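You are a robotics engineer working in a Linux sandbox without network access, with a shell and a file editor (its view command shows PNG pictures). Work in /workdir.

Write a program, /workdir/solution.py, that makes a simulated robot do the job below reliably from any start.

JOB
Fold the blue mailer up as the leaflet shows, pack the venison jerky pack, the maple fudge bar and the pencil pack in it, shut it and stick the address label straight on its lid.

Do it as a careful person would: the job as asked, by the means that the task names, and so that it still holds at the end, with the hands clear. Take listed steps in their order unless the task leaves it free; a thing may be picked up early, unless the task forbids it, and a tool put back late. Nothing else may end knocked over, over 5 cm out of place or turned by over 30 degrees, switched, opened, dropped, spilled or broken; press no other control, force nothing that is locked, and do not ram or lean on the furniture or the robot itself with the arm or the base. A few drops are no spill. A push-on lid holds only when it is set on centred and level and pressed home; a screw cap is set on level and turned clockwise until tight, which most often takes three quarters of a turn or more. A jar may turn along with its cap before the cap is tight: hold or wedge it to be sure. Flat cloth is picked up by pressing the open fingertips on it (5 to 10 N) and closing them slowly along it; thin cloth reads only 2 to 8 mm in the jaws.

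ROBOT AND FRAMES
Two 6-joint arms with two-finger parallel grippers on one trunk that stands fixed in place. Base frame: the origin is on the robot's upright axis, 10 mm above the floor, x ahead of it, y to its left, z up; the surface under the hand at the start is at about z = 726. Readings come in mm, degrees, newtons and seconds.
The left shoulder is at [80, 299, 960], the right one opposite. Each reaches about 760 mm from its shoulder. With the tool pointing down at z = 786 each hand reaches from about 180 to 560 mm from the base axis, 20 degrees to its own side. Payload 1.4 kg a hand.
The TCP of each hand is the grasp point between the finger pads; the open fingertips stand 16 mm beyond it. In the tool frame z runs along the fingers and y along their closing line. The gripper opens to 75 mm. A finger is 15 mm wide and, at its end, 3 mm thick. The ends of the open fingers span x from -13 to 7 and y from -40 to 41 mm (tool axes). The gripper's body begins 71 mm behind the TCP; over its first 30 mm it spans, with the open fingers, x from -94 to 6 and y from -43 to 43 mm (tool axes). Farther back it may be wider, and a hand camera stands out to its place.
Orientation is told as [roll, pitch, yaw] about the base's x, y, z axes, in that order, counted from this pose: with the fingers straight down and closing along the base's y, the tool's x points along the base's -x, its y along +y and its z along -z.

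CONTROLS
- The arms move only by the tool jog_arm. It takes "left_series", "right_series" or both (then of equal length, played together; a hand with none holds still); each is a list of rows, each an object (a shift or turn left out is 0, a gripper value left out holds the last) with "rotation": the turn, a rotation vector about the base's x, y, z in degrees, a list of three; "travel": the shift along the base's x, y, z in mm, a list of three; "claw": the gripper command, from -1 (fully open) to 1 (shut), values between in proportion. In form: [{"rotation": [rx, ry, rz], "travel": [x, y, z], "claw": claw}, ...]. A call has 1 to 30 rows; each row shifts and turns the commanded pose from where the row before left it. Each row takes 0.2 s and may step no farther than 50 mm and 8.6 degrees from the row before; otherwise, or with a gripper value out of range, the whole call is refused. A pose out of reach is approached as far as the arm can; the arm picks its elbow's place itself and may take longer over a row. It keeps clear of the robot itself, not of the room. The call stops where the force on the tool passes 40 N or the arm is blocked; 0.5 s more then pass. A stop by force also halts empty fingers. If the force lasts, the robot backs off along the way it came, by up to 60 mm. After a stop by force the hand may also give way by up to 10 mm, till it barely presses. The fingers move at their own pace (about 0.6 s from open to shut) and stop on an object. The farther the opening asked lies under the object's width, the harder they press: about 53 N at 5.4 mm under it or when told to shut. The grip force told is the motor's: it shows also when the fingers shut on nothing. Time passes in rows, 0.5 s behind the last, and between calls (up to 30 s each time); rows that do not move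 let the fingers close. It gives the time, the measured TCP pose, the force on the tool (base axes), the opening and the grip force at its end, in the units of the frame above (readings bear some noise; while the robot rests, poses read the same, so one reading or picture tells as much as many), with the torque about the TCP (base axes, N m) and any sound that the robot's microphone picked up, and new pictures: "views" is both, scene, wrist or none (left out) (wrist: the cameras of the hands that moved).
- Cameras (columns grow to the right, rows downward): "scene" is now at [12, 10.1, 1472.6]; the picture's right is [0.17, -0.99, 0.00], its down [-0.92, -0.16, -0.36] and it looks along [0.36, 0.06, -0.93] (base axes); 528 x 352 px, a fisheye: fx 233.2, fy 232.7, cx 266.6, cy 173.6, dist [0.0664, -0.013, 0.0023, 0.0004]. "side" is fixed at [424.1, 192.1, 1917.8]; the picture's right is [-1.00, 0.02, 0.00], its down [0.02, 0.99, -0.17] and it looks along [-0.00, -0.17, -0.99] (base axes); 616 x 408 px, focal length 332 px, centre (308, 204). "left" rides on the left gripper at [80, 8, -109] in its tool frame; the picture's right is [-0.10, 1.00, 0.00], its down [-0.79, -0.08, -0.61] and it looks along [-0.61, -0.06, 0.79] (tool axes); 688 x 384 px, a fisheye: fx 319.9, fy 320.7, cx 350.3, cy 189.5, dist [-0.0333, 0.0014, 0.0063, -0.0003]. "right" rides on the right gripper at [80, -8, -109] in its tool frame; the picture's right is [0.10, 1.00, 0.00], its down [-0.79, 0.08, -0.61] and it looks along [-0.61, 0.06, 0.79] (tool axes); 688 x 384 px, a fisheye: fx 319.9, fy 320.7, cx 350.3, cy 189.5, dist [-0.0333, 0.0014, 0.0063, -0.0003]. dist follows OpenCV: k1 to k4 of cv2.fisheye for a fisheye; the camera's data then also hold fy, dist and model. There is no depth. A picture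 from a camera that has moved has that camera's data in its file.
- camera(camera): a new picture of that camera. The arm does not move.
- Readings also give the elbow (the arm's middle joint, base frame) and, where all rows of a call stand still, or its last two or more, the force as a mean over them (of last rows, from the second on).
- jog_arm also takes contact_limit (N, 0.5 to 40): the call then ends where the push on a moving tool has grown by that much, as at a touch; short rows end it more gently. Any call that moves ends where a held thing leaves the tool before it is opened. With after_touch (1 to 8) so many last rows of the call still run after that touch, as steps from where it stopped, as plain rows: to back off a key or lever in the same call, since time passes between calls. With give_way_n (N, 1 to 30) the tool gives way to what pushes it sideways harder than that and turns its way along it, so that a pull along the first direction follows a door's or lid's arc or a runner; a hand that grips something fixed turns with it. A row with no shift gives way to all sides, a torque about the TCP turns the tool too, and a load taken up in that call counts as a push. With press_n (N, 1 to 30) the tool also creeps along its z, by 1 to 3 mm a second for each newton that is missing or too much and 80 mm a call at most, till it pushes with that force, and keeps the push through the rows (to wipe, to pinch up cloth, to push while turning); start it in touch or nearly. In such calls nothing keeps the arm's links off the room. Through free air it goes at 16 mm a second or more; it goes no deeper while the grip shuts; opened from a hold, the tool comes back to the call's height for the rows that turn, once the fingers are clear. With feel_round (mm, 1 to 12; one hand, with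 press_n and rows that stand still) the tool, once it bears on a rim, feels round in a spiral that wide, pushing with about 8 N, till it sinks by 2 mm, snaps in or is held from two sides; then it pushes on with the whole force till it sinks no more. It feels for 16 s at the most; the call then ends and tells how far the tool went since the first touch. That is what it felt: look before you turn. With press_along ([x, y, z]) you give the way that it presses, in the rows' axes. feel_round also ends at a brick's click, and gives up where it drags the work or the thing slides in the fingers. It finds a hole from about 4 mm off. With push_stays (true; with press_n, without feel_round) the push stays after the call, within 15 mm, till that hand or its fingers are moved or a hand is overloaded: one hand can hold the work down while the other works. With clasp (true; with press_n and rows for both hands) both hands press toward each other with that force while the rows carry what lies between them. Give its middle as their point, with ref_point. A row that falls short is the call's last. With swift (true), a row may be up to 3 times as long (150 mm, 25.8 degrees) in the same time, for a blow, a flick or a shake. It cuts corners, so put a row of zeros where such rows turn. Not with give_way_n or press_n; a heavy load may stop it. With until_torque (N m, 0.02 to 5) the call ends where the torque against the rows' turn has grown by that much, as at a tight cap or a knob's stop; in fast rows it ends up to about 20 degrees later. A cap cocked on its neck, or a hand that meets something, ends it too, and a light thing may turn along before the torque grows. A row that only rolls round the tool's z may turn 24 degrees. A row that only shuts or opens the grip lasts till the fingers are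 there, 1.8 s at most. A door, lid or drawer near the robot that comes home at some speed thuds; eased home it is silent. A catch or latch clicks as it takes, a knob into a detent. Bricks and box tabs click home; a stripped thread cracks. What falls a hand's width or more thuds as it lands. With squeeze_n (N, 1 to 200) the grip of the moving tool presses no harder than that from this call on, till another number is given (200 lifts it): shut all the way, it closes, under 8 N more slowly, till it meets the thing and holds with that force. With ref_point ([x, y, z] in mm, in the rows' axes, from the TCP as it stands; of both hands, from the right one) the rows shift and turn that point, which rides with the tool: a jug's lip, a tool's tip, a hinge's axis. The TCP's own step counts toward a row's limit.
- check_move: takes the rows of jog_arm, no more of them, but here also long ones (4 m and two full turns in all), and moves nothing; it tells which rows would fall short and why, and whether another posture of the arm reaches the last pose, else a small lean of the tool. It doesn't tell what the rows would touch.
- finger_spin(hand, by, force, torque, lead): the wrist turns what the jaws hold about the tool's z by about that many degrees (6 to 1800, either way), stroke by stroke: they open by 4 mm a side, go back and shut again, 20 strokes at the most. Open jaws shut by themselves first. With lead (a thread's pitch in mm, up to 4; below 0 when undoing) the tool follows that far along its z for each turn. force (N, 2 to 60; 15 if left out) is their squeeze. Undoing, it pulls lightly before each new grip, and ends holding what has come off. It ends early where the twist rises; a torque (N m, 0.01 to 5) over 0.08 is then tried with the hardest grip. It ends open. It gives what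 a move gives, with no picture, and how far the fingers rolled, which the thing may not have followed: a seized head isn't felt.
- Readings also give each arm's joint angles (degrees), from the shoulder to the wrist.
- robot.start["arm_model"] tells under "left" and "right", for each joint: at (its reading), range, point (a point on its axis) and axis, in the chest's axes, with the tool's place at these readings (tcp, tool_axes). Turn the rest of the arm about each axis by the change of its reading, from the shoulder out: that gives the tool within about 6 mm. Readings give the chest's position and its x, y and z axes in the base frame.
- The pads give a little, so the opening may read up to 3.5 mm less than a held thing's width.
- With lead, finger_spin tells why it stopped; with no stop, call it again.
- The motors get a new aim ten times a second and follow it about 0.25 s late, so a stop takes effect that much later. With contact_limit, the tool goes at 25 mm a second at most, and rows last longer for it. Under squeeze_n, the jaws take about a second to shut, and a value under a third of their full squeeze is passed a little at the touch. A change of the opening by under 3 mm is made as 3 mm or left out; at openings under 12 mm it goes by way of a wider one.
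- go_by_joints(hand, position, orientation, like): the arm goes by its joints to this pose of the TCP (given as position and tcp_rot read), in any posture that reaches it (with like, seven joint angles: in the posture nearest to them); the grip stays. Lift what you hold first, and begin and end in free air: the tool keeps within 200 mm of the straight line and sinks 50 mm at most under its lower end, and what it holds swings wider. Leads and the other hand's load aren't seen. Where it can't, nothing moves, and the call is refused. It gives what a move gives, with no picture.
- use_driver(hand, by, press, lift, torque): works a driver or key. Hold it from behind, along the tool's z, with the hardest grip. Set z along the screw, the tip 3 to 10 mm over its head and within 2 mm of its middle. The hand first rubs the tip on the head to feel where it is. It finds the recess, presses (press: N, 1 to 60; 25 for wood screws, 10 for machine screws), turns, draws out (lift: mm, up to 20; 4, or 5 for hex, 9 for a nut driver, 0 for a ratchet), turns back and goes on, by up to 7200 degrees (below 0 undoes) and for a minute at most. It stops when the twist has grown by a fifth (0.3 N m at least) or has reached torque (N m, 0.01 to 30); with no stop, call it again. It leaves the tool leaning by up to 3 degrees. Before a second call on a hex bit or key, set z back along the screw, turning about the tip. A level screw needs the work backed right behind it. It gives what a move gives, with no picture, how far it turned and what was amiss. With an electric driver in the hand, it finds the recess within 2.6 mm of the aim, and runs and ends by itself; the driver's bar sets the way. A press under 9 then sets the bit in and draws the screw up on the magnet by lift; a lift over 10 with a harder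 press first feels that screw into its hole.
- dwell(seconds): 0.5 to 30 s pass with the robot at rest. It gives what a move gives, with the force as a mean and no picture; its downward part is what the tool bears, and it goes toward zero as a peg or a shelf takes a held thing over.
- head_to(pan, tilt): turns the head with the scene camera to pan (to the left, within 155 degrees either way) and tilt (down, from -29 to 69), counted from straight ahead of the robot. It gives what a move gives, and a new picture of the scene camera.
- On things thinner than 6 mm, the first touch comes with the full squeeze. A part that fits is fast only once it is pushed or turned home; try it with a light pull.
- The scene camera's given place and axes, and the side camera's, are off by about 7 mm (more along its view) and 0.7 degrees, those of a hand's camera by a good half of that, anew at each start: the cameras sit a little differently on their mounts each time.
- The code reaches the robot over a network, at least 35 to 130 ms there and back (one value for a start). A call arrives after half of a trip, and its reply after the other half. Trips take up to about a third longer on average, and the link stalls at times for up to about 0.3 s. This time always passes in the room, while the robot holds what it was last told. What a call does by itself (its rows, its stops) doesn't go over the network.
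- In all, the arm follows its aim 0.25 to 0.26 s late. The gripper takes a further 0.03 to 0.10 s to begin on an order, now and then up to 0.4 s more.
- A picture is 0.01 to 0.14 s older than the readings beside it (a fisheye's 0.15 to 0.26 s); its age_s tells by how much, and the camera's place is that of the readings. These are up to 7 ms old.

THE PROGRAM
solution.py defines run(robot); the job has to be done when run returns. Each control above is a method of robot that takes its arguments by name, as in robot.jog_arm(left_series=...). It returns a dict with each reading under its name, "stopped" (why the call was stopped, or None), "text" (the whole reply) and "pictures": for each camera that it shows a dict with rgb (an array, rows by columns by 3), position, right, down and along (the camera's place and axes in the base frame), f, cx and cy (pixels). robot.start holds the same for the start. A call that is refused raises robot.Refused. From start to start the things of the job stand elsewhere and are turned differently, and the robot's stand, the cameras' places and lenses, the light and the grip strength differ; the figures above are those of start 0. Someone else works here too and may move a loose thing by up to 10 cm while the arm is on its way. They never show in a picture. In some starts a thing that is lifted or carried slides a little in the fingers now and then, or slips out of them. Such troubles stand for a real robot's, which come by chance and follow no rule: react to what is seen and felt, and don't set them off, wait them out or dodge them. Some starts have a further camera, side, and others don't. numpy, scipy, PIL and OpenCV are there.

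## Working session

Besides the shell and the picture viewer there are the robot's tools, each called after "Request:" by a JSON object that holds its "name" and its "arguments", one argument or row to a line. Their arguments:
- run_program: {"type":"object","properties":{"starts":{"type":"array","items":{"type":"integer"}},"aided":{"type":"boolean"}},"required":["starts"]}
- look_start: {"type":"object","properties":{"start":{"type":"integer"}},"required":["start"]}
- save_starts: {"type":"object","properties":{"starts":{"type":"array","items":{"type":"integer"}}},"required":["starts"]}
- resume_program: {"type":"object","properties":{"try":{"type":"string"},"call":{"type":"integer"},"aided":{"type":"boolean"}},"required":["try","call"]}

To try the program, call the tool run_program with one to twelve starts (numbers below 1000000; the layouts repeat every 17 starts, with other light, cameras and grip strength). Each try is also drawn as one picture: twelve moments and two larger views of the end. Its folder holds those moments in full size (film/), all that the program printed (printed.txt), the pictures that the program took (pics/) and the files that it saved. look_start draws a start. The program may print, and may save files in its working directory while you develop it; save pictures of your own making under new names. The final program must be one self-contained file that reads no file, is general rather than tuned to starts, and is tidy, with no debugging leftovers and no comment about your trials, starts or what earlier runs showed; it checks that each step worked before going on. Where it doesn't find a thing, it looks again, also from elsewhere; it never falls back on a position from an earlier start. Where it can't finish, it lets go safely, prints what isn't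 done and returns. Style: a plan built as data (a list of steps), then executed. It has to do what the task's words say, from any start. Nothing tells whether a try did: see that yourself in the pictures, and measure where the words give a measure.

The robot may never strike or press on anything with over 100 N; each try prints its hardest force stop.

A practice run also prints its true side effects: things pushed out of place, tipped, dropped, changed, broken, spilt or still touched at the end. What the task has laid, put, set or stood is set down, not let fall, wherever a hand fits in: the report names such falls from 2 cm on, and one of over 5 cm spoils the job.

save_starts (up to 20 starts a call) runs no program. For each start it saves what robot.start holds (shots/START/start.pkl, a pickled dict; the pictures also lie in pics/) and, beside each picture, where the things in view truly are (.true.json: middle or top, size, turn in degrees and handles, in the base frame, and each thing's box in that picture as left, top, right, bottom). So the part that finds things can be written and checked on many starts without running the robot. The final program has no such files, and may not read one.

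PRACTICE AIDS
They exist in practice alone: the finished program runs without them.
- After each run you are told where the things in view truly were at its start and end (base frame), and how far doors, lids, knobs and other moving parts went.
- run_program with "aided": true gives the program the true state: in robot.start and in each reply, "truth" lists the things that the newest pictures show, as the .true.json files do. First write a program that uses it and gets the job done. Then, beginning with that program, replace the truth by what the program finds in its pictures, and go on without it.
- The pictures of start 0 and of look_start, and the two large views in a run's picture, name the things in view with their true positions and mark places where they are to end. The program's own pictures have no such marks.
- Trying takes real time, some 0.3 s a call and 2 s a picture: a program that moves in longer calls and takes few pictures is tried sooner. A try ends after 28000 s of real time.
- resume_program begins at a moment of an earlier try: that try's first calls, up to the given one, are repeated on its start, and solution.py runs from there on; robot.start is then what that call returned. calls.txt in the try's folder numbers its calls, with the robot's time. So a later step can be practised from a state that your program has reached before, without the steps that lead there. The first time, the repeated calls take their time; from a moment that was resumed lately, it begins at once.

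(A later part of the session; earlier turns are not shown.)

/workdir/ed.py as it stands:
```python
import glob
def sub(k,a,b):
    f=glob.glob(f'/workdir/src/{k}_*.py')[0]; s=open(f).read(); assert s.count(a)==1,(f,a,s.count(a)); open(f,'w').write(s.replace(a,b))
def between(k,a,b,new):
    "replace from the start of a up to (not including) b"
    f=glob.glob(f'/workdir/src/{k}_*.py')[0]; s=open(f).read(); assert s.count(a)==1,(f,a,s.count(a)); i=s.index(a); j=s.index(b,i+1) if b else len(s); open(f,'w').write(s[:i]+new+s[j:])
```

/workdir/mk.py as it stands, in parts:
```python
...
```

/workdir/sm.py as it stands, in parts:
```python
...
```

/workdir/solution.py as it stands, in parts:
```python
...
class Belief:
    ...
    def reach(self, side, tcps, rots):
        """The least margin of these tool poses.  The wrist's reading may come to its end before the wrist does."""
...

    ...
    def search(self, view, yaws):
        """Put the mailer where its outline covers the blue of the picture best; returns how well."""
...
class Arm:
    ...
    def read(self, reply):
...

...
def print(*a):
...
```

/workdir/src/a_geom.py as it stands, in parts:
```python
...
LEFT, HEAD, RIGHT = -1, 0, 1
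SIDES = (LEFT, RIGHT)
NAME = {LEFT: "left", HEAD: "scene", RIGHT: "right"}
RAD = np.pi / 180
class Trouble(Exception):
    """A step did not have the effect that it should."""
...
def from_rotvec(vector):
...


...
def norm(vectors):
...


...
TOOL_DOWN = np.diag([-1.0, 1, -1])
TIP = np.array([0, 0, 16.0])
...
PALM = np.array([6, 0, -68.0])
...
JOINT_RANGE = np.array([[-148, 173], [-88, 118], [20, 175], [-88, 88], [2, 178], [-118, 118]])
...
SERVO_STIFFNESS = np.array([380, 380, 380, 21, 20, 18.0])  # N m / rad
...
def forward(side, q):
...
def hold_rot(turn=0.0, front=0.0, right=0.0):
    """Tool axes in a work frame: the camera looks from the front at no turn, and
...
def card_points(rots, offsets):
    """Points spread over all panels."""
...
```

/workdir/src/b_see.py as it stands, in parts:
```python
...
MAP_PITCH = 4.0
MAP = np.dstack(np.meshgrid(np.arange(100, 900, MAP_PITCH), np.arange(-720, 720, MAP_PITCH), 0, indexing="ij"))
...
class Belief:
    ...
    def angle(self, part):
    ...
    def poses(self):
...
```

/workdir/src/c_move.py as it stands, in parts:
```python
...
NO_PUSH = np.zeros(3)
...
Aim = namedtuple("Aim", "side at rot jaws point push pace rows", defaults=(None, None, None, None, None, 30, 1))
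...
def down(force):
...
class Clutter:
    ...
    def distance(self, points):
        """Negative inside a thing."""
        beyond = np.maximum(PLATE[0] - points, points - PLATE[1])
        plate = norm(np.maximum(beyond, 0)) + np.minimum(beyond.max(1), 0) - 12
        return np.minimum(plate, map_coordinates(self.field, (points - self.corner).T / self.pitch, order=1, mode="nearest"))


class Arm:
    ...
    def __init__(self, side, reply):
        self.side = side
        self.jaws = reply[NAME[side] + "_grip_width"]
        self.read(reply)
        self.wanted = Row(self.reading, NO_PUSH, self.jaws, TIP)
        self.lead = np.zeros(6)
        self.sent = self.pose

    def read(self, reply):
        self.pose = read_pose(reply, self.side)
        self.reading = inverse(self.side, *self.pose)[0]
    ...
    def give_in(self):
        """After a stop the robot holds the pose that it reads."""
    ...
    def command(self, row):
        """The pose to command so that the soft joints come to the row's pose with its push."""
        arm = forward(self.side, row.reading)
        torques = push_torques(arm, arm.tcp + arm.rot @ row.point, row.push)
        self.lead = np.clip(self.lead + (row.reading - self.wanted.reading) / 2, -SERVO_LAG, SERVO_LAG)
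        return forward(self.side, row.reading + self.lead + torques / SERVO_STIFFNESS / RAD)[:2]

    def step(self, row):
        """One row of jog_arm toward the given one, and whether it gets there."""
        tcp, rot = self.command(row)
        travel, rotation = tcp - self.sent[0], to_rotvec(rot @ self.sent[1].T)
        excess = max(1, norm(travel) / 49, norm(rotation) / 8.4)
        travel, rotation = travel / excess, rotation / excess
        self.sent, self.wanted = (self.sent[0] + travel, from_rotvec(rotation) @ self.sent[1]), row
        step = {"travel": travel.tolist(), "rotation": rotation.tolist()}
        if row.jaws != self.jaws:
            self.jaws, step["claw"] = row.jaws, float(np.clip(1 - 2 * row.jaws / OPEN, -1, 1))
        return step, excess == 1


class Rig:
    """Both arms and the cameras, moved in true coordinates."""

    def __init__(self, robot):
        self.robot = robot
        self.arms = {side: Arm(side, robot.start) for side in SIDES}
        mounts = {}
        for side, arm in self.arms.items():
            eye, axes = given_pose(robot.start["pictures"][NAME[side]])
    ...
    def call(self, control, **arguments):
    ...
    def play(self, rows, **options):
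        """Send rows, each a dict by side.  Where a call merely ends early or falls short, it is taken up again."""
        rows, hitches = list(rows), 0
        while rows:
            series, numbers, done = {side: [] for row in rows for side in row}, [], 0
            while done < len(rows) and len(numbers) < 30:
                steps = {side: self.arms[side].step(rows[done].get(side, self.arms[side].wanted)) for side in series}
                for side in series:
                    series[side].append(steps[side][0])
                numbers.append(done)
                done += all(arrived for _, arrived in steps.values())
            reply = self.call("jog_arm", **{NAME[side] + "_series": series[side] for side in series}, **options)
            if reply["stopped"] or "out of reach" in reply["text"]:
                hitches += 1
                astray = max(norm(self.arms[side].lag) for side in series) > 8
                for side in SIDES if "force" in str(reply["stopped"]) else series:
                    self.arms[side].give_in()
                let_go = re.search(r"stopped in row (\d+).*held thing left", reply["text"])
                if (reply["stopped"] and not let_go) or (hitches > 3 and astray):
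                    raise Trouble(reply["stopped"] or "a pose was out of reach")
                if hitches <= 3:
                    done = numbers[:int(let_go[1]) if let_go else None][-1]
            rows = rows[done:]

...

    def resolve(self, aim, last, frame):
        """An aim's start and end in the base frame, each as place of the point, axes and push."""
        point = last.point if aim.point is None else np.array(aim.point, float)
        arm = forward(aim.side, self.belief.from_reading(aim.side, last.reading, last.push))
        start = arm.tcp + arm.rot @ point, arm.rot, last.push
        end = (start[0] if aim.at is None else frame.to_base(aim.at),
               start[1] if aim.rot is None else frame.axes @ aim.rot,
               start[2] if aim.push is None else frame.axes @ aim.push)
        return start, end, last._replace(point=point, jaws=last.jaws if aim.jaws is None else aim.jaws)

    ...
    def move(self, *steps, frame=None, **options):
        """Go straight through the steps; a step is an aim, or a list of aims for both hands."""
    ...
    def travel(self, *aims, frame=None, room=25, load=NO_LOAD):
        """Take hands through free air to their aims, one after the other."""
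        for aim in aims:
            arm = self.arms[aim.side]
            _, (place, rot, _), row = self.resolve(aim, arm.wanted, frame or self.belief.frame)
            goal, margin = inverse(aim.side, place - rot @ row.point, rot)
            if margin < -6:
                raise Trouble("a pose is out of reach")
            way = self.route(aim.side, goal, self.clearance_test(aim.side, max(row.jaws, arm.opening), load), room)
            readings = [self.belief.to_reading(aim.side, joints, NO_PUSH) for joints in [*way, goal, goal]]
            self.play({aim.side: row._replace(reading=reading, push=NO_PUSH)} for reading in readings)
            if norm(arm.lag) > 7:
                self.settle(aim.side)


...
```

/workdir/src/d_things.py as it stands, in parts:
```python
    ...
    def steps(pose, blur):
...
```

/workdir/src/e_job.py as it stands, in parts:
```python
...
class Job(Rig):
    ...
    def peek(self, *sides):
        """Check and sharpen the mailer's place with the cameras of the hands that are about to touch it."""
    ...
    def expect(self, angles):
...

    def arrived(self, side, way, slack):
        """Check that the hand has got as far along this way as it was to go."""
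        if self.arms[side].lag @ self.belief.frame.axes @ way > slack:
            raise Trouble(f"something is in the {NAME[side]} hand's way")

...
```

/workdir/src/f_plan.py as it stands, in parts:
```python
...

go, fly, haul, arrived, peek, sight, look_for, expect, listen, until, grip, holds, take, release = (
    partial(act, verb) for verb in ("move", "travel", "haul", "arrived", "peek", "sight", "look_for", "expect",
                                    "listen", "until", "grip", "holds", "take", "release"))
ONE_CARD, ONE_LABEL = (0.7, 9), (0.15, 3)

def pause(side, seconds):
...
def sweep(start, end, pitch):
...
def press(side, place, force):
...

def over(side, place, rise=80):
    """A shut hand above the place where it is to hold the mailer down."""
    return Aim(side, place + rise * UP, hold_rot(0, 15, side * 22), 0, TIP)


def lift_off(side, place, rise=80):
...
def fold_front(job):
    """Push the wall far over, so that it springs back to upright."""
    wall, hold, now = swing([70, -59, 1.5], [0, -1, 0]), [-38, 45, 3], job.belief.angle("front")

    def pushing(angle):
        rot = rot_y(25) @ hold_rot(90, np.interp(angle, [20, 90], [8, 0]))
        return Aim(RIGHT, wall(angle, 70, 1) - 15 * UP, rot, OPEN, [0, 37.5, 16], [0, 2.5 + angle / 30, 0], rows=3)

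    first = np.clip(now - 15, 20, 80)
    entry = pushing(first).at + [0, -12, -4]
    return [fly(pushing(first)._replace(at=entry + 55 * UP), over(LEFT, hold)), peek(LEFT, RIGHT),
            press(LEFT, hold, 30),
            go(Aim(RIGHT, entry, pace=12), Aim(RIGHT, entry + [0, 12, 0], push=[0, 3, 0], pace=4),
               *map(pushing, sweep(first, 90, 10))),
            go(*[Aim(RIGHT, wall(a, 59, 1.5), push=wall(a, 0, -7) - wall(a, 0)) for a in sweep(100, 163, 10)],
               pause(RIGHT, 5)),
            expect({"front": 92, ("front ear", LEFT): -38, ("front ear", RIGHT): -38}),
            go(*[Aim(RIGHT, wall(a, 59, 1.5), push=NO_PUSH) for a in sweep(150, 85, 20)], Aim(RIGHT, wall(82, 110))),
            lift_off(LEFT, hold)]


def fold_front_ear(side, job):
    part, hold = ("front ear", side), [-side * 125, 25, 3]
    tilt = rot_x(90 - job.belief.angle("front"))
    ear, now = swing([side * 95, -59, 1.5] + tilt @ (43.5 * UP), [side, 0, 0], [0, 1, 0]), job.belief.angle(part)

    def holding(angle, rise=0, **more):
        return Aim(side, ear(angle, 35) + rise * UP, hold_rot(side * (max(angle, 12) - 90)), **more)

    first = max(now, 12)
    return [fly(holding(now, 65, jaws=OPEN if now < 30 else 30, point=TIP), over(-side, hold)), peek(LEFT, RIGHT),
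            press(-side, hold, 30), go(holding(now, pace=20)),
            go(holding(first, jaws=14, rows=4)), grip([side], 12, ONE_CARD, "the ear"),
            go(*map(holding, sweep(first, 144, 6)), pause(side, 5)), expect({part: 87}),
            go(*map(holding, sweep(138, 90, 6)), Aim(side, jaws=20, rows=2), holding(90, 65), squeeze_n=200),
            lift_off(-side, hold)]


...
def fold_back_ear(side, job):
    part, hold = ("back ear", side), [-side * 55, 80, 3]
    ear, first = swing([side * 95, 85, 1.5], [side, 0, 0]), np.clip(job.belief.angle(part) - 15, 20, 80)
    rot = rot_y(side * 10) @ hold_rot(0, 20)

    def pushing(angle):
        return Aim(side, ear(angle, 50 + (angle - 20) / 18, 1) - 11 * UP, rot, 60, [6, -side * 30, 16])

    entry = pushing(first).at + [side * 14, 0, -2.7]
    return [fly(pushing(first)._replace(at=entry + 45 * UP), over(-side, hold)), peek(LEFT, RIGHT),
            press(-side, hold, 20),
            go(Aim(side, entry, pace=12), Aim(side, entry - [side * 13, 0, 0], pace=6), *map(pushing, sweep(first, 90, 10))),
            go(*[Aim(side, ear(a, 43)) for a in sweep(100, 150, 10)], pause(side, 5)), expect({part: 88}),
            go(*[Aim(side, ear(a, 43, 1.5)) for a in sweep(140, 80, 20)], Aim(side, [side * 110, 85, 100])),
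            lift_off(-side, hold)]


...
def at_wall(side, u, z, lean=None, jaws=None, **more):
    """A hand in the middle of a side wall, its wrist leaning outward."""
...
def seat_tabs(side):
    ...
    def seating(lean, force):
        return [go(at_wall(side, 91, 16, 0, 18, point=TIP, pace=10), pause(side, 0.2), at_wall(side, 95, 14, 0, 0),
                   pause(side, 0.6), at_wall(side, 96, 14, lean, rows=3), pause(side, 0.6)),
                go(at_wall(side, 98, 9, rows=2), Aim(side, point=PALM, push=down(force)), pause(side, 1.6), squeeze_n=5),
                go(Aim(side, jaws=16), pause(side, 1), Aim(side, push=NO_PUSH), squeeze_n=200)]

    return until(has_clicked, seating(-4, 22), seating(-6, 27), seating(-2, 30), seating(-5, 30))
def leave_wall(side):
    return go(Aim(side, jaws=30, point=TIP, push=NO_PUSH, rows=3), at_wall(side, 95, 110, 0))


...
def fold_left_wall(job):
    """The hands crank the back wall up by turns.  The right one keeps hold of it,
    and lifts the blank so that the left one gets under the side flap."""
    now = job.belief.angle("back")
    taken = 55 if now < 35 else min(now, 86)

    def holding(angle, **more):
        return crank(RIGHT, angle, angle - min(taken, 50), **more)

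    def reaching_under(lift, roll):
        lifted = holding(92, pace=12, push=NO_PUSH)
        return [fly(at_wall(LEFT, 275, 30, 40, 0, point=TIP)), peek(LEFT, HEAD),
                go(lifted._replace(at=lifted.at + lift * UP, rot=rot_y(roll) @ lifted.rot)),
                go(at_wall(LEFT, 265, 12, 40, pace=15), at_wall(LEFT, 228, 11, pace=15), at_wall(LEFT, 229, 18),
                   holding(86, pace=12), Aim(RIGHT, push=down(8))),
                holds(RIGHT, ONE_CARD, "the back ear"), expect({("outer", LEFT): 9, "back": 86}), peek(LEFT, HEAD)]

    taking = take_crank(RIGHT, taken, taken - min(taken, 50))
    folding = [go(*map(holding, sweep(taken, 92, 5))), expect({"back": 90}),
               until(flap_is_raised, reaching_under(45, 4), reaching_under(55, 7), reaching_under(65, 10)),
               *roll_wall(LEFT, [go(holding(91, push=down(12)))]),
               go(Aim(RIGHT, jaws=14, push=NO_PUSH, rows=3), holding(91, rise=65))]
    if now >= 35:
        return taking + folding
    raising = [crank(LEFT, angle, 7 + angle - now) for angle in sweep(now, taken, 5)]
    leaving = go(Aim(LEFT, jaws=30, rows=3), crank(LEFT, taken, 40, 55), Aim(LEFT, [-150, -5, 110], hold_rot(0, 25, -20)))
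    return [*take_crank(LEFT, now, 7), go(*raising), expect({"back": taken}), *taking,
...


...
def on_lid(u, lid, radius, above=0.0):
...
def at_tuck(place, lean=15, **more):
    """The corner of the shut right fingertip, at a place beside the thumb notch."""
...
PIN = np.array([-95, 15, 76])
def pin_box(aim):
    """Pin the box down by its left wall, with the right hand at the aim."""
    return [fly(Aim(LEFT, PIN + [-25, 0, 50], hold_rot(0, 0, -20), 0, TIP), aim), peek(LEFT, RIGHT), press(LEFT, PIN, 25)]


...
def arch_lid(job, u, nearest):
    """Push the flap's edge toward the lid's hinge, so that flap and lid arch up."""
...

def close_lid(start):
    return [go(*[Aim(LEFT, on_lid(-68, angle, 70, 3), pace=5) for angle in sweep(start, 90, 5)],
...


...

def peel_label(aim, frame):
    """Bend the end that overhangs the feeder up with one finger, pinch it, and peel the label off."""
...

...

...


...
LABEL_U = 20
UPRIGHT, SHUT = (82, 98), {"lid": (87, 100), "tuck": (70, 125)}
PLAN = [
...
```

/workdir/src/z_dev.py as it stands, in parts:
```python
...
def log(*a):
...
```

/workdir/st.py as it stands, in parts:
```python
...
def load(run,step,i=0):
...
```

```bash
cd /workdir && sed -n '/^class Belief/,$p' src/b_see.py; sed -n '1,/^class View/p' src/b_see.py | tail -5; grep -n "^[A-Z_, ]* = " src/b_see.py
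```

```text
class Belief:
    """A Kalman filter over the errors of arms and cameras and the state of the mailer.

    Each camera has 28 entries: the 21 errors of its arm (see error_terms), the shift
    and turn of its mount and the bias of its edges.  They are followed by the
    mailer's x, y, z and yaw and by the angles of its creases.
    """
    CAMERA = 28
    POSE = 3 * CAMERA
    CREASES = POSE + 4
    SIZE = CREASES + len(PARTS) - 1
    WOBBLE = np.array([0.8, 0.8, 0.8, 0.18, 0.18, 0.18])

    def __init__(self, mounts):
        self.mounts = mounts
        self.mean = np.r_[np.zeros(self.POSE), 360, 0, 735, -90, np.zeros(len(PARTS) - 1)]
        hand = np.r_[0.4, 0.4, 0.7, 3.5, 1.2, 2.5, 0.01, 0.02, 0.06, 0.15, 0.3, 0.2, 0.01, 0.01, 0.01, 0.08, 0.08, 0.08,
                     4, 4, 3, 3, 3, 6, 0.5, 0.5, 0.5, 0.2]
        head = np.r_[np.ones(21), 6, 6, 12, 0.7, 0.7, 0.7, 0.2]
        spread = np.diag(np.r_[hand, head, hand, 30, 30, 30, 5, np.full(len(PARTS) - 1, 0.05)])
        for side in SIDES:
            first = self.CAMERA * (side + 1)
            self.mean[first + 6:first + 18] = 0, 0.04, 0.11, 0.22, 0.1, 0.1, 0, 0, 0, 0.08, 0.07, 0.05
            spread[first + 18:first + 21, first:first + 6] = -jacobian(forward(side, MID_POSTURE))[:3] * hand[:6]
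        self.cov = spread @ spread.T

    @property
    def frame(self):
        return Frame(self.mean[self.POSE:self.POSE + 3], self.mean[self.POSE + 3])

    @property
    def table(self):
        return self.mean[self.POSE + 2]

    def slot(self, part):
        return self.CREASES + PARTS.index(part) - 1

    def angle(self, part):
        return self.mean[self.slot(part)]

    def poses(self):
        return panel_poses(self.frame, self.mean[self.CREASES:])

    def assume(self, slot, value, doubt):
        self.mean[slot] = value
        self.cov[slot, :] = self.cov[:, slot] = 0
        self.cov[slot, slot] = doubt ** 2

    def expect(self, part, angle, doubt):
        self.assume(self.slot(part), angle, doubt)

    def expect_at(self, frame, doubt=8.0):
        for k, value, scale in ((0, frame.origin[0], 1), (1, frame.origin[1], 1), (3, frame.yaw, 0.4)):
            self.assume(self.POSE + k, value, doubt * scale)

    def loosen(self, place, angle):
        self.expect_at(self.frame, place)
        for part in PARTS[1:]:
            self.expect(part, self.angle(part), angle if abs(self.angle(part)) > 3 else 0.5)

    def fix_errors(self):
        for slot in [*range(self.POSE), self.POSE + 2]:
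            self.assume(slot, self.mean[slot], 1e-3)

    def errors(self, side):
        return self.mean[self.CAMERA * (side + 1):][:self.CAMERA]

    def error_terms(self, side, joints, push):
        """How much each joint is ahead of its reading per unit of each error: per joint
        an offset, a bend under load and a play, and then a shift of the whole hand."""
        arm = forward(side, joints)
        loads = joint_loads(arm, push)
        shift = np.linalg.pinv(jacobian(arm))[:, :3]
        shift /= max(1, abs(shift @ self.errors(side)[18:21]).max() / 8.6)
        return np.hstack([np.eye(6), np.diag(loads), np.diag(np.tanh(loads / 0.05)), shift])

    def to_reading(self, side, joints, push):
        return joints - self.error_terms(side, joints, push) @ self.errors(side)[:21]

    def from_reading(self, side, reading, push):
        joints = reading
        for _ in range(6):
            joints = joints + reading - self.to_reading(side, joints, push)
        return joints

    def reach(self, side, tcps, rots):
        """The least margin of these tool poses.  The wrist's reading may come to its end before the wrist does."""
        joints, margins = inverse(side, tcps, rots)
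        return min(margins.min(), joint_margin(self.to_reading(side, joints[joints[:, 3].argmax()], NO_PUSH)))

    def place(self, view):
        """Put the view's camera where it is believed to be; returns its twist per entry."""
        own, twists = self.errors(view.side), np.zeros((6, self.CAMERA))
        if view.side == HEAD:
            eye, axes = given_pose(view.picture)
        else:
            joints = self.from_reading(view.side, view.reading, view.push)
            arm = forward(view.side, joints)
            eye, axes = arm.tcp + arm.rot @ self.mounts[view.side][0], arm.rot @ self.mounts[view.side][1]
            twists[:, :21] = turns(arm.axes, arm.points) @ self.error_terms(view.side, joints, view.push)
        mount = own[21:27] + view.wobble
        view.eye, view.axes = eye + axes @ mount[:3], axes @ from_rotvec(mount[3:])
        twists[:, 21:27] = np.hstack([shifts(axes.T), turns(axes.T, view.eye)])
        return twists

    def search(self, view, yaws):
        """Put the mailer where its outline covers the blue of the picture best; returns how well."""
        score = np.float32(np.where(view.card, 1, -1) * view.clear)
        score = cv2.copyMakeBorder(score, *[80] * 4, cv2.BORDER_CONSTANT)
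        frame = self.frame
        for turns_tried in (yaws, np.arange(-12, 13, 3), np.arange(-3, 4)):
            found = []
            for yaw in frame.yaw + np.array(turns_tried):
                mask = np.uint8(view.outline_mask(*panel_poses(Frame(frame.origin, yaw), self.mean[self.CREASES:])))
                x, y, width, height = cv2.boundingRect(mask)
                match = cv2.matchTemplate(score, np.float32(mask[y:y + height, x:x + width]), cv2.TM_CCORR)
                _, best, _, corner = cv2.minMaxLoc(match)
                found.append((best / mask.sum(), yaw, np.subtract(corner, (x + 80, y + 80))))
            share, yaw, shift = max(found, key=lambda entry: entry[0])
            frame = Frame(view.on_level(view.project(frame.origin) + shift, self.table), wrap(yaw + 90) - 90)
        self.expect_at(frame, 15)
        return share

    def agreement(self, views):
        """The share of the blue and of the mailer's outline that lie on each other."""
        poses = self.poses()
        masks = [(view.expected_blue(*poses), view.card) for view in views]
        return (sum((a & b).sum() for a, b in masks) + 500) / (sum((a | b).sum() for a, b in masks) + 500)

    def scan(self, views, part, angles):
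        """Set a crease to the angle that the pictures bear out best."""
        expected, scores = self.angle(part), []
        for angle in angles:
            self.mean[self.slot(part)] = angle
            found = np.concatenate([view.match_edges(*self.poses(), 3)[3] for view in views])
            edges = np.nansum(1.3 - (found / 4) ** 2) - 0.3 * len(found)
            scores.append(edges + 1000 * self.agreement(views) - 0.05 * abs(angle - expected))
        self.expect(part, angles[np.argmax(scores)], 4)

    def panel_twists(self, rots, offsets):
        twists = np.zeros((len(PARTS), 6, self.SIZE - self.POSE))
        twists[0, :, :4] = np.hstack([shifts(np.eye(3)), turns([0, 0, 1.0], offsets[0])])
        for k, panel in enumerate(PANELS.values()):
            if panel.parent:
                twists[k] = twists[PARTS.index(panel.parent)]
                twists[k, :, 3 + k] = turns(rots[k] @ panel.axis, offsets[k] + rots[k] @ panel.pivot)[:, 0]
        return twists

    def update(self, views, reach=16.0):
        """Fit the state to the card's edges in the views; returns the share of edges that fit."""
        prior = np.r_[self.mean, np.zeros(6 * len(views))]
        firmness = np.diag(np.r_[np.zeros(self.SIZE), np.tile(self.WOBBLE ** -2, len(views))])
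        firmness[:self.SIZE, :self.SIZE] = np.linalg.inv(self.cov)
        state = np.concatenate([self.mean] + [view.wobble for view in views])
        for pixels in np.r_[reach, np.geomspace(reach, 2.5, int(2.5 * np.log(reach / 2.5)) + 2), 2.5]:
            rots, offsets = self.poses()
            panel_twists = self.panel_twists(rots, offsets)
            normal, pull = firmness.copy(), firmness @ (prior - state)
            fits = []
            for number, view in enumerate(views):
                camera_twists = self.place(view)
                index, points, gain, found = view.match_edges(
                    rots, offsets, max(2, pixels / 3) if view.side == HEAD else pixels)
                miss = found - self.errors(view.side)[27]
                noise = np.hypot(0.4, 0.5 * norm(gain))
                fits.append(abs(miss) < 2.5 * noise)
                wrench = np.hstack([np.cross(points, gain), gain])
                first = self.CAMERA * (view.side + 1)
                slopes = np.zeros((len(index), len(state)))
                slopes[:, first:first + self.CAMERA] = -wrench @ camera_twists
                slopes[:, first + 27] = 1
                slopes[:, self.POSE:self.SIZE] = np.einsum("ni,nij->nj", wrench, panel_twists[EDGE_PANEL[index]])
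                slopes[:, self.SIZE + 6 * number:][:, :6] = slopes[:, first + 21:first + 27]
                spread = np.maximum(noise, pixels / (12 if view.side == HEAD else 4))
                weight = np.nan_to_num(0.3 / (spread ** 2 + miss ** 2 / 2))
                normal += slopes.T @ (slopes * weight[:, None])
                pull += slopes.T @ (weight * np.nan_to_num(miss))
            state += np.linalg.solve(normal, pull)
            self.mean = state[:self.SIZE].copy()
            for view, wobble in zip(views, state[self.SIZE:].reshape(-1, 6)):
                view.wobble = wobble.copy()
        self.cov = np.linalg.inv(normal)[:self.SIZE, :self.SIZE]
        for view in views:
            self.place(view)
        fits = np.concatenate(fits)
        return fits.sum() / max(len(fits), 30)

    def try_update(self, views, reach, least):
        """Update, but only if at least that share of the edges then fits."""
        before = self.mean.copy(), self.cov
        fitted = self.update(views, reach) >= least
        if not fitted:
            self.mean, self.cov = before
        return fitted


def read_pose(reply, side):
    rot = Rotation.from_euler("xyz", reply[NAME[side] + "_tcp_rot"], degrees=True).as_matrix() @ TOOL_DOWN
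    return np.array(reply[NAME[side] + "_position"], float), rot

    kernel = cv2.getStructuringElement(cv2.MORPH_ELLIPSE, (2 * abs(pixels) + 1,) * 2)
    return (cv2.dilate if pixels > 0 else cv2.erode)(np.uint8(mask), kernel) > 0


class View:
4:MAP_PITCH = 4.0
5:MAP = np.dstack(np.meshgrid(np.arange(100, 900, MAP_PITCH), np.arange(-720, 720, MAP_PITCH), 0, indexing="ij"))
154:    CAMERA = 28
155:    POSE = 3 * CAMERA
156:    CREASES = POSE + 4
157:    SIZE = CREASES + len(PARTS) - 1
158:    WOBBLE = np.array([0.8, 0.8, 0.8, 0.18, 0.18, 0.18])
```

```bash
cd /workdir && sed -n '/^def experiment/,/^[a-z_#]*$/p' runs/077_start2/solution.py | cut -c1-220 | head -20; grep -l "out of reach" runs/0[67]*_start*/text*.txt | while read f; do python3 - "$f" <<'E'
import sys,re
t=open(sys.argv[1]).read(); m=re.search(r'(\w+) hand out of reach.*?can: (.*)',t); print(sys.argv[1][5:], m[1], t.count("'travel'"), m[2][:20], m[2][-32:])
E
done | head -24
```

```text
074_start3/text340.txt right 8 row 6 (row 6: joint  hort by 12.0 mm and 1.0 degrees)
074_start3/text341.txt right 1 row 1 (row 1: joint  short by 7.0 mm and 1.0 degrees)
074_start3/text342.txt right 1 row 1 (row 1: joint  short by 6.0 mm and 1.0 degrees)
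074_start3/text343.txt right 1 row 1 (row 1: joint  short by 3.0 mm and 1.0 degrees)
074_start3/text352.txt right 8 row 6 (row 6: joint  hort by 12.0 mm and 1.0 degrees)
075_start9/text381.txt left 30 row 23 (row 23: the  hort by 26.0 mm and 3.0 degrees)
076_start12/text189.txt left 9 row 8 (row 8: the ar short by 9.0 mm and 2.0 degrees)
076_start12/text190.txt left 2 row 1 (row 1: the ar hort by 43.0 mm and 8.0 degrees)
076_start12/text191.txt left 2 row 1 (row 1: the ar hort by 42.0 mm and 8.0 degrees)
076_start12/text192.txt left 2 row 1 (row 1: the ar hort by 44.0 mm and 8.0 degrees)
076_start12/text193.txt right 30 row 2 (row 2: the ar short by 4.0 mm and 0.0 degrees)
076_start12/text221.txt right 11 row 9 (row 9: joint  hort by 10.0 mm and 3.0 degrees)
076_start12/text222.txt right 1 row 1 (row 1: joint  short by 6.0 mm and 3.0 degrees)
076_start12/text223.txt right 1 row 1 (row 1: joint  short by 4.0 mm and 2.0 degrees)
076_start12/text228.txt left 9 row 8 (row 8: the ar hort by 13.0 mm and 3.0 degrees)
076_start12/text229.txt left 2 row 1 (row 1: the ar hort by 43.0 mm and 8.0 degrees)
076_start12/text230.txt left 2 row 1 (row 1: the ar hort by 43.0 mm and 8.0 degrees)
076_start12/text231.txt left 2 row 1 (row 1: the ar hort by 43.0 mm and 8.0 degrees)
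076_start2/text247.txt left 9 row 1 (row 1: the ar short by 0.0 mm and 8.0 degrees)
```

```bash
cd /workdir && grep -E '^ *(19[2-4]|22[0-2])\b' runs/076_start12/calls.txt | cut -c1-120; grep -E '^ *(24[5-8])\b' runs/076_start2/calls.txt | cut -c1-120; grep -E '^ *(22[9]|23[0-2])\b' runs/076_start15/calls.txt | cut -c1-120; grep -h '^t:' runs/076_start12/text19[23].txt; grep -n -A12 "def run" runs/077_start2/solution.py | tail -14 | cut -c1-200
```

```text
192 331.3 s jog_arm
193 332.3 s jog_arm
194 333.6 s jog_arm
220 386.4 s jog_arm
221 389.1 s jog_arm
222 389.8 s jog_arm
245 483.9 s jog_arm
246 487.1 s jog_arm
247 489.7 s jog_arm
248 490.7 s jog_arm
229 442.4 s jog_arm
230 445.6 s jog_arm
231 448.3 s jog_arm
232 450.5 s jog_arm
t: 331.3
t: 332.3
313:def run(robot):
314-    f=open('log.txt','w')
315-    def sh(tag,r): print(tag,r.get('left_position'),r.get('left_tcp_rot'),r.get('left_ft_force'),r.get('left_grip_width'),[l[:230] for l in r['text'].split('\n') if 'row' in l],file=f,flush=True)
316-    sh('start',robot.start)
317-    sh('chk0',robot.check_move(left_series=[{}]))
318-    sh('jog0',robot.jog_arm(left_series=[{},{}]))
319-    sh('jogtiny',robot.jog_arm(left_series=[{'travel': [-2.34e-08, -2.09e-07, 1.53e-08], 'rotation': [-3.89e-08, 2.82e-08, 1.21e-08]},{}]))
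320-    sh('open',robot.jog_arm(left_series=[{'claw':0.57},{},{},{}],squeeze_n=200))
321-    sh('unpush',robot.jog_arm(left_series=[{'travel': [6.31, -6.02, 6.16], 'rotation': [-1.17, -1.33, 0.02]}, {'travel': [7.10, -6.74, 6.78], 'rotation': [-1.37, -1.55, 0.04]}, {'travel': [6.52, -
322-    sh('wait',robot.dwell(seconds=1))
323-    sh('up',robot.jog_arm(left_series=[{'claw':-1},{},{}]+[{'travel':[0,3,10]}]*14))
324-    sh('up',robot.jog_arm(right_series=[{'claw':0.6},{},{}]+[{'travel':[-3,0,10]}]*9+[{'travel':[0,-40,10]}]*9))
325-    out=[]; rng=np.random.default_rng(0)
```

```bash
cd /workdir && python3 - <<'E'
import glob,re,collections
D=collections.defaultdict(list)
for f in sorted(glob.glob('runs/07[2-6]_start*/log.txt')):
    st=None; seen=set()
    for l in open(f):
        if l.startswith('=='): st=' '.join(l.split()[2:-3]); key=object()
        m=re.search(r't\d+ ([lr]) \[.*F \[(.*?)\]',l)
        if m:
            F=[float(x) for x in m[2].split()]
            if F[2]>17 and (key,m[1]) not in seen: seen.add((key,m[1])); D[st+' '+m[1]].append(round((F[0]**2+F[1]**2+F[2]**2)**.5))
for k,v in D.items(): print(k[-32:],sorted(v))
E
grep -B3 -A2 "45 N" runs/076_start6/log.txt | head -7| cut -c1-170
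```

```text
lift the front wall's edge r [20, 22, 23, 24, 24, 26, 26, 26, 26, 27, 28, 29, 31, 33]
fold the front wall up l [25, 26, 27, 27, 27, 28, 28, 29, 30, 30, 30, 30, 34, 39]
fold the right front ear in l [26, 26, 27, 27, 28, 28, 28, 29, 30, 30, 31, 36, 36]
fold the left front ear in r [26, 27, 27, 27, 27, 27, 28, 29, 29, 29, 32, 33]
lift the right back ear's edge r [23, 25, 25, 25, 26, 26, 26, 27, 27, 27, 27, 27]
fold the right back ear in l [21, 23, 23, 24, 24, 24, 25, 25, 25, 25, 26, 28]
lift the left back ear's edge l [23, 24, 24, 24, 25, 26, 26, 27, 27, 27, 27, 28, 28]
fold the left back ear in r [21, 21, 21, 23, 23, 23, 23, 24, 25, 26, 27, 29]
he back wall and the left wall l [19, 20, 21, 22, 27, 27, 27, 27, 27, 28, 28, 28, 28, 29]
fold the right wall l [18, 19, 20, 20, 21]
fold the right wall r [20, 21, 21, 22, 23, 26, 28]
crease the tuck flap l [21, 22, 22, 25, 25, 25, 25, 26]
tuck the flap in l [21, 21, 24, 24, 25, 26, 26, 26, 27, 27, 28]
tuck the flap in r [29, 34]
bend the tuck flap farther l [26, 27]
   123 inspect 0.97 [ 338.8 -101.3  731.8  -61.7] err [-2.2  1.7 -3.2  0.3]  fit 0.98
   spare 24 lying 16
   127 peek [ 337.  -101.7  731.8  -61.6] err [-4.   1.3 -3.2  0.4]  fit 0.90
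      128 blue[342, -104, 736] y-62 t0 ['stopped in row 9 (left hand): the force on the tool passed its limit at 45 N (the readings are from after the stop); the commande
   128 t218 l [-33.1  44.    3.6] err [0. 0. 0.] F [-2.5 -0.   9.9] g 0.0
!! fold the front wall up: stopped in row 9 (left hand): the force on the tool passed its limit at 45 N (the readings are from after the stop); the commanded pose is now 
   129 t219 l [-32.9  43.9   3.8] err [ 0.2 -0.1  0.2] F [-2.8  0.4  8.7] g 0.0
```

```bash
cd /workdir && cat > /tmp/e1.py <<'E'
from ed import *
sub('c_move','+ np.minimum(beyond.max(1), 0) - 12','+ np.minimum(beyond.max(1), 0) - 5')
sub('c_move','''        self.sent = self.pose

''','''        self.sent = self.pose
        self.adrift = False  # whether the robot's commanded pose may differ from the one sent

''')
sub('c_move','''        return forward(self.side, row.reading + self.lead + torques / SERVO_STIFFNESS / RAD)[:2]
''','''        return forward(self.side, np.clip(row.reading + self.lead + torques / SERVO_STIFFNESS / RAD, *JOINT_RANGE.T))[:2]
''')
sub('c_move','''        return step, excess == 1

''','''        return step, excess == 1

    def take_back(self, steps, shortfall):
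        """The first of these steps has fallen short by so many mm, and the others have not been made."""
        shares = [min(1, shortfall / (norm(steps[0]["travel"]) + 1e-6))] + [1] * len(steps)
        for step, share in reversed([*zip(steps, shares)]):
            self.sent = (self.sent[0] - np.multiply(step["travel"], share),
                         from_rotvec(np.multiply(step["rotation"], -share)) @ self.sent[1])
        self.jaws, self.adrift = None, True

''')
between('c_move','            if reply["stopped"] or "out of reach" in reply["text"]:','    def resolve(','''            let_go = re.search(r"stopped in row (\\d+).*held thing left", reply["text"])
            short = re.search(r"(\\w+) hand out of reach.*?row (\\d+).*?short by ([\\d.]+) mm", reply["text"])
            if reply["stopped"]:
                for side in SIDES if "force" in reply["stopped"] else series:
                    self.arms[side].give_in()
                if not let_go:
                    raise Trouble(reply["stopped"])
                hitches += 1
                done = numbers[int(let_go[1]) - 1] + (hitches > 3)
            elif short:
                hand, row, shortfall = short[1], int(short[2]) - 1, float(short[3])
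                for side in series:
                    self.arms[side].take_back(series[side][row:], shortfall * (NAME[side] == hand))
                if shortfall > 25:
                    raise Trouble("a pose was out of reach")
                done = numbers[row] + 1
            rows = rows[done:]

    def settle(self, side):
        """Bring the arm's commanded pose back to the one on record, from which short rows and pressing take it."""
        arm = self.arms[side]
        (tcp, rot), arm.adrift = arm.sent, False
        self.call("go_by_joints", hand=NAME[side], position=tcp.tolist(),
                  orientation=Rotation.from_matrix(rot @ TOOL_DOWN).as_euler("xyz", degrees=True).tolist())

''')
sub('c_move','            if norm(arm.lag) > 7:','            if arm.adrift or norm(arm.lag) > 7:')

sub('e_job','''    def arrived(self''','''    def bear_down(self, side, force):
        """Press down with this force; how far the joints must be wound up for it is felt on the way."""
        self.move(Aim(side, push=down(force - 8)))
        self.move(Aim(side, push=down(force - 8 + np.clip(force - norm(self.arms[side].force), 0, 12)), rows=2))

    def arrived(self''')
between('f_plan','go, fly, haul,','ONE_CARD, ONE','''go, fly, haul, bear_down, arrived, peek, sight, look_for, expect, listen, until, grip, holds, take, release = (
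    partial(act, verb) for verb in ("move", "travel", "haul", "bear_down", "arrived", "peek", "sight", "look_for",
                                    "expect", "listen", "until", "grip", "holds", "take", "release"))
''')
sub('f_plan','''def over(side''','''def hold_down(side, place, force):
    return [press(side, place, 0), bear_down(side, force)]


def over(side''')
sub('f_plan','press(LEFT, hold, 30),','*hold_down(LEFT, hold, 29),')
sub('f_plan','press(-side, hold, 30),','*hold_down(-side, hold, 29),')
sub('f_plan','press(-side, hold, 20),','*hold_down(-side, hold, 23),')
sub('f_plan','''    return [fly(Aim(LEFT, PIN + [-25, 0, 50], hold_rot(0, 0, -20), 0, TIP), aim), peek(LEFT, RIGHT), press(LEFT, PIN, 25)]''',
'''    return [fly(Aim(LEFT, PIN + [-25, 0, 50], hold_rot(0, 0, -20), 0, TIP), aim), peek(LEFT, RIGHT),
            *hold_down(LEFT, PIN, 26)]''')
sub('f_plan','''                go(at_wall(side, 98, 9, rows=2), Aim(side, point=PALM, push=down(force)), pause(side, 1.6), squeeze_n=5),
                go(Aim(side, jaws=16), pause(side, 1), Aim(side, push=NO_PUSH), squeeze_n=200)]''',
'''                go(at_wall(side, 98, 9, rows=2), Aim(side, point=PALM, push=down(force)), pause(side, 1.6),
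                   Aim(side, push=down(4)), squeeze_n=5),
                go(Aim(side, jaws=15), Aim(side, push=down(force)), pause(side, 0.8), Aim(side, push=NO_PUSH), squeeze_n=200)]''')
sub('f_plan','go(Aim(side, jaws=30, point=TIP, push=NO_PUSH, rows=3), at_wall','go(Aim(side, point=TIP, push=NO_PUSH, rows=3), Aim(side, jaws=30), at_wall')
sub('f_plan','go(Aim(RIGHT, jaws=14, push=NO_PUSH, rows=3), holding','go(Aim(RIGHT, push=NO_PUSH, rows=3), Aim(RIGHT, jaws=14, rows=2), holding')
between('f_plan','def close_lid','def peel_label','''def shutting(lid, above=3, **more):
    """The left fingertip on the lid.  It comes straight down, so that it does not shove the box."""
    lid = max(lid, 34)
    return Aim(LEFT, on_lid(-68, lid, 64 / np.sin(lid * RAD), above), **more)


def close_lid(start):
    return [go(*[shutting(angle, pace=5) for angle in sweep(start, 90, 5)], Aim(LEFT, push=down(15)), pause(LEFT, 3)),
            expect({"lid": 91, "tuck": 89}), lift_off(LEFT, on_lid(-80, 90, 64), 60)]


def tuck_in(job):
    """Push the flap's edge back over the front wall and wedge it there with the
    fingertip, down which it slides into the box as the left hand shuts the lid."""
    return [*arch_lid(job, 0, 106), expect({"lid": 55, "tuck": 112}), arrived(RIGHT, [0, 1, 0], 9),
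            go(at_tuck([0, -46, 62], 20, pace=5), at_tuck([0, -49, 60], 20, push=NO_PUSH)), arrived(RIGHT, [0, 1, 0], 5),
            go(Aim(LEFT, push=NO_PUSH), Aim(LEFT, [-115, 15, 110]), Aim(LEFT, [-115, 5, 165], hold_rot(0, 0, -28)),
               shutting(34), *[shutting(angle, pace=5) for angle in sweep(40, 64, 5)]),
            go([at_tuck([0, -54, 82], 20, pace=5), shutting(70)], at_tuck([0, -78, 100], 20), at_tuck([40, -90, 140], 20)),
            *close_lid(75)]


def press_lid(job):
    lid = job.belief.angle("lid")
    return [fly(shutting(lid, 45, rot=hold_rot(0, 0, -28), jaws=0, point=TIP)), peek(LEFT), *close_lid(lid - 5)]


''')
sub('f_plan','{"lid": (87, 100), "tuck": (70, 125)}','{"lid": (85, 100), "tuck": (70, 125)}')
E
PYTHONPATH=. python3 /tmp/e1.py && python3 mk.py && python3 sm.py 076 && cat > /tmp/v.py <<'E'
from st import *
import cv2
j=load('076_12',1)
h=j.clutter.heights; im=cv2.applyColorMap(np.uint8(np.clip(h,0,255)),cv2.COLORMAP_JET); im[~j.table & (h==0)]=60
for p in card_points(*j.belief.poses()):
    i,k=np.int32((p[:2]-MAP[0,0,:2])/MAP_PITCH); im[i,k]=255
im=cv2.resize(im[::-1,::-1],None,fx=2,fy=2,interpolation=0)
P=pickle.load(open(sorted(glob.glob('runs/076_start12/p0*_s.pkl'))[0],'rb')); r=P['picture']['rgb'][:,:,::-1]; r=cv2.resize(r[20:300,50:480],(720,469))
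cv2.imwrite('v/a.png',np.vstack([im,r])); print({k:(np.int32(t['centre']).tolist(),t.get('size')) for k,t in j.T.items() if 'centre' in t and 'mailer ' not in k})
E
cp /tmp/v.py v_.py && python3 v_.py; sed -n '/^def table_layout/,/^def [a-z_]*pack/p' src/d_things.py | head -60
```

```text
def table_layout(view, belief):
    """The outline of the table's top, and all that is on it but the mailer."""
    rgb, shown = view.from_above(view.rgb, belief.table)
    card = grown(view.from_above(np.uint8(view.outline_mask(*belief.poses())), belief.table)[0], 3)
    shown &= ~card
    hue, saturation, value = hsv(rgb)
    beside = grown(card, 10) & shown
    value, saturation = value / np.median(value[beside]), saturation / np.median(saturation[beside])
    wood = shown & (abs(hue - np.median(hue[beside])) < 20) & (abs(saturation - 1.1) < 0.55) & (value > 0.72)
    white = shown & (saturation < 1) & (value > 0.9)
    top = filled(patches(grown(grown(wood | white | card, -6), 6))[0] & ~card)
    things = grown(grown(shown & ~wood & top, -1), 1)
    grey = (value < 0.8) & (np.ptp(rgb, axis=-1) < 0.3 * rgb.max(-1) + 5)
    feeder = filled(patches(grown(grown(things & grey & (MAP[..., 0] < 650), -2), 2))[0])
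    label = find_label(view, belief.table + LABEL_LEVEL, grown(feeder, 15))
    if label:
        feeder |= region(label, *FEEDER)
    things &= ~grown(feeder, 4)
    printed = grown(things & (rgb.min(-1) < 0.8 * np.median(rgb.min(-1)[beside])) & grown(top, -5), -1)
    heights = FEEDER_HEIGHT * feeder
    for patch in patches(things & grown(printed, 24)):  # white that is far from any print is glare
        if (patch & printed).sum() > 120:
            upright = patch[-10:].any()  # what stands up hides the table behind it
            heights = np.maximum(heights, 260 * filled(patch) if upright else TRAY_HEIGHT * filled(patch & grown(printed, 12)))
    return cv2.convexHull(np.float32(MAP[top][:, :2])), Clutter(heights, belief.table)


def within(outline, point):
    """How far a point lies inside an outline."""
    return cv2.pointPolygonTest(outline, (float(point[0]), float(point[1])), True)


def pack_colour(view, pack, share=1.0):Traceback (most recent call last):
  File "/tmp/e1.py", line 2, in <module>
    sub('c_move','+ np.minimum(beyond.max(1), 0) - 12','+ np.minimum(beyond.max(1), 0) - 5')
    ~~~^^^^^^^^^^^^^^^^^^^^^^^^^^^^^^^^^^^^^^^^^^^^^^^^^^^^^^^^^^^^^^^^^^^^^^^^^^^^^^^^^^^^^
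  File "/workdir/ed.py", line 3, in sub
    f=glob.glob(f'/workdir/src/{k}_*.py')[0]; s=open(f).read(); assert s.count(a)==1,(f,a,s.count(a)); open(f,'w').write(s.replace(a,b))
      ~~~~~~~~~~~~~~~~~~~~~~~~~~~~~~~~~~~^^^
IndexError: list index out of range
cp: cannot stat '/tmp/v.py': No such file or directory
```

View /workdir/v/a.png

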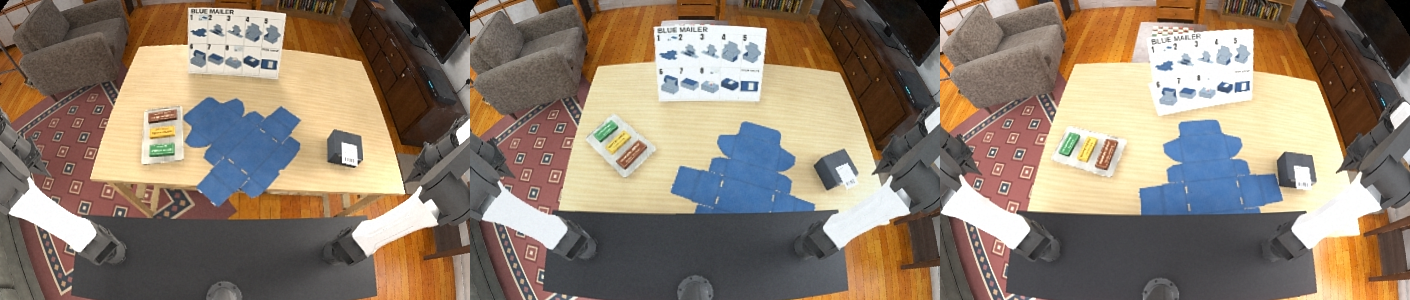

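```bash
cd /workdir && sed -i "s/'c_move'/'c'/; s/'e_job'/'e'/; s/'f_plan'/'f'/" /tmp/e1.py && PYTHONPATH=. python3 /tmp/e1.py && python3 mk.py && python3 sm.py 076 | grep '^12' ; cat > v_.py <<'E'
from st import *
import cv2
j=load('076_12',1)
h=j.clutter.heights; im=cv2.applyColorMap(np.uint8(np.clip(h,0,255)),cv2.COLORMAP_JET)
for p in card_points(*j.belief.poses()):
    i,k=np.int32((p[:2]-MAP[0,0,:2])/MAP_PITCH); im[i,k]=255
im=cv2.resize(im[::-1,::-1],None,fx=2,fy=2,interpolation=0)
P=pickle.load(open(sorted(glob.glob('runs/076_start12/p0*_s.pkl'))[0],'rb')); r=P['picture']['rgb'][:,:,::-1]; r=cv2.resize(r[20:260,50:480],(720,402))
cv2.imwrite('v/a.png',np.vstack([im,r])); print({k:(np.int32(t['centre']).tolist(),t.get('size'),t['yaw']) for k,t in j.T.items() if 'centre' in t and 'mailer ' not in k})
E
python3 v_.py
```

```text
12: 0 1 d <a move would leave the arm's reach> 1 d d 2 d d d d (sp-2) (reach) (reach) (reach) (reach) (reach) <settle left 199 [ 15.4 -27.   21. ]> 2 d (sp3) (reach) (reach) (reach) (reach) (reach) (reach) (reach) <settle left 238 [ 14.6 -23.9  14.1]> 3 d d d (sp3) 4 d d d d (sp-14) <a pose is out of reach> 4 d d d (sp-12) <a pose is out of reach> 4 (sp-12) <a pose is out of reach> 4 (sp-12) <a pose is out of reach> <halt>
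{'blue mailer': ([262, -180, 727], [196.0, 118.0, 3.0], -84.0), 'venison jerky pack': ([415, 198, 738], [118.0, 46.0, 16.0], -14.0), 'maple fudge bar': ([437, 275, 738], [100.0, 42.0, 16.0], -16.0), 'pencil pack': ([460, 352, 738], [95.0, 46.0, 16.0], -18.0), 'address label': ([295, -488, 801], [62.0, 85.0, 0.0], -96.0), 'label feeder': ([335, -492, 763], [120.0, 118.0, 75.0], -96.0), 'treat tray': ([437, 275, 730], [160.0, 260.0, 9.0], -16.0)}
```

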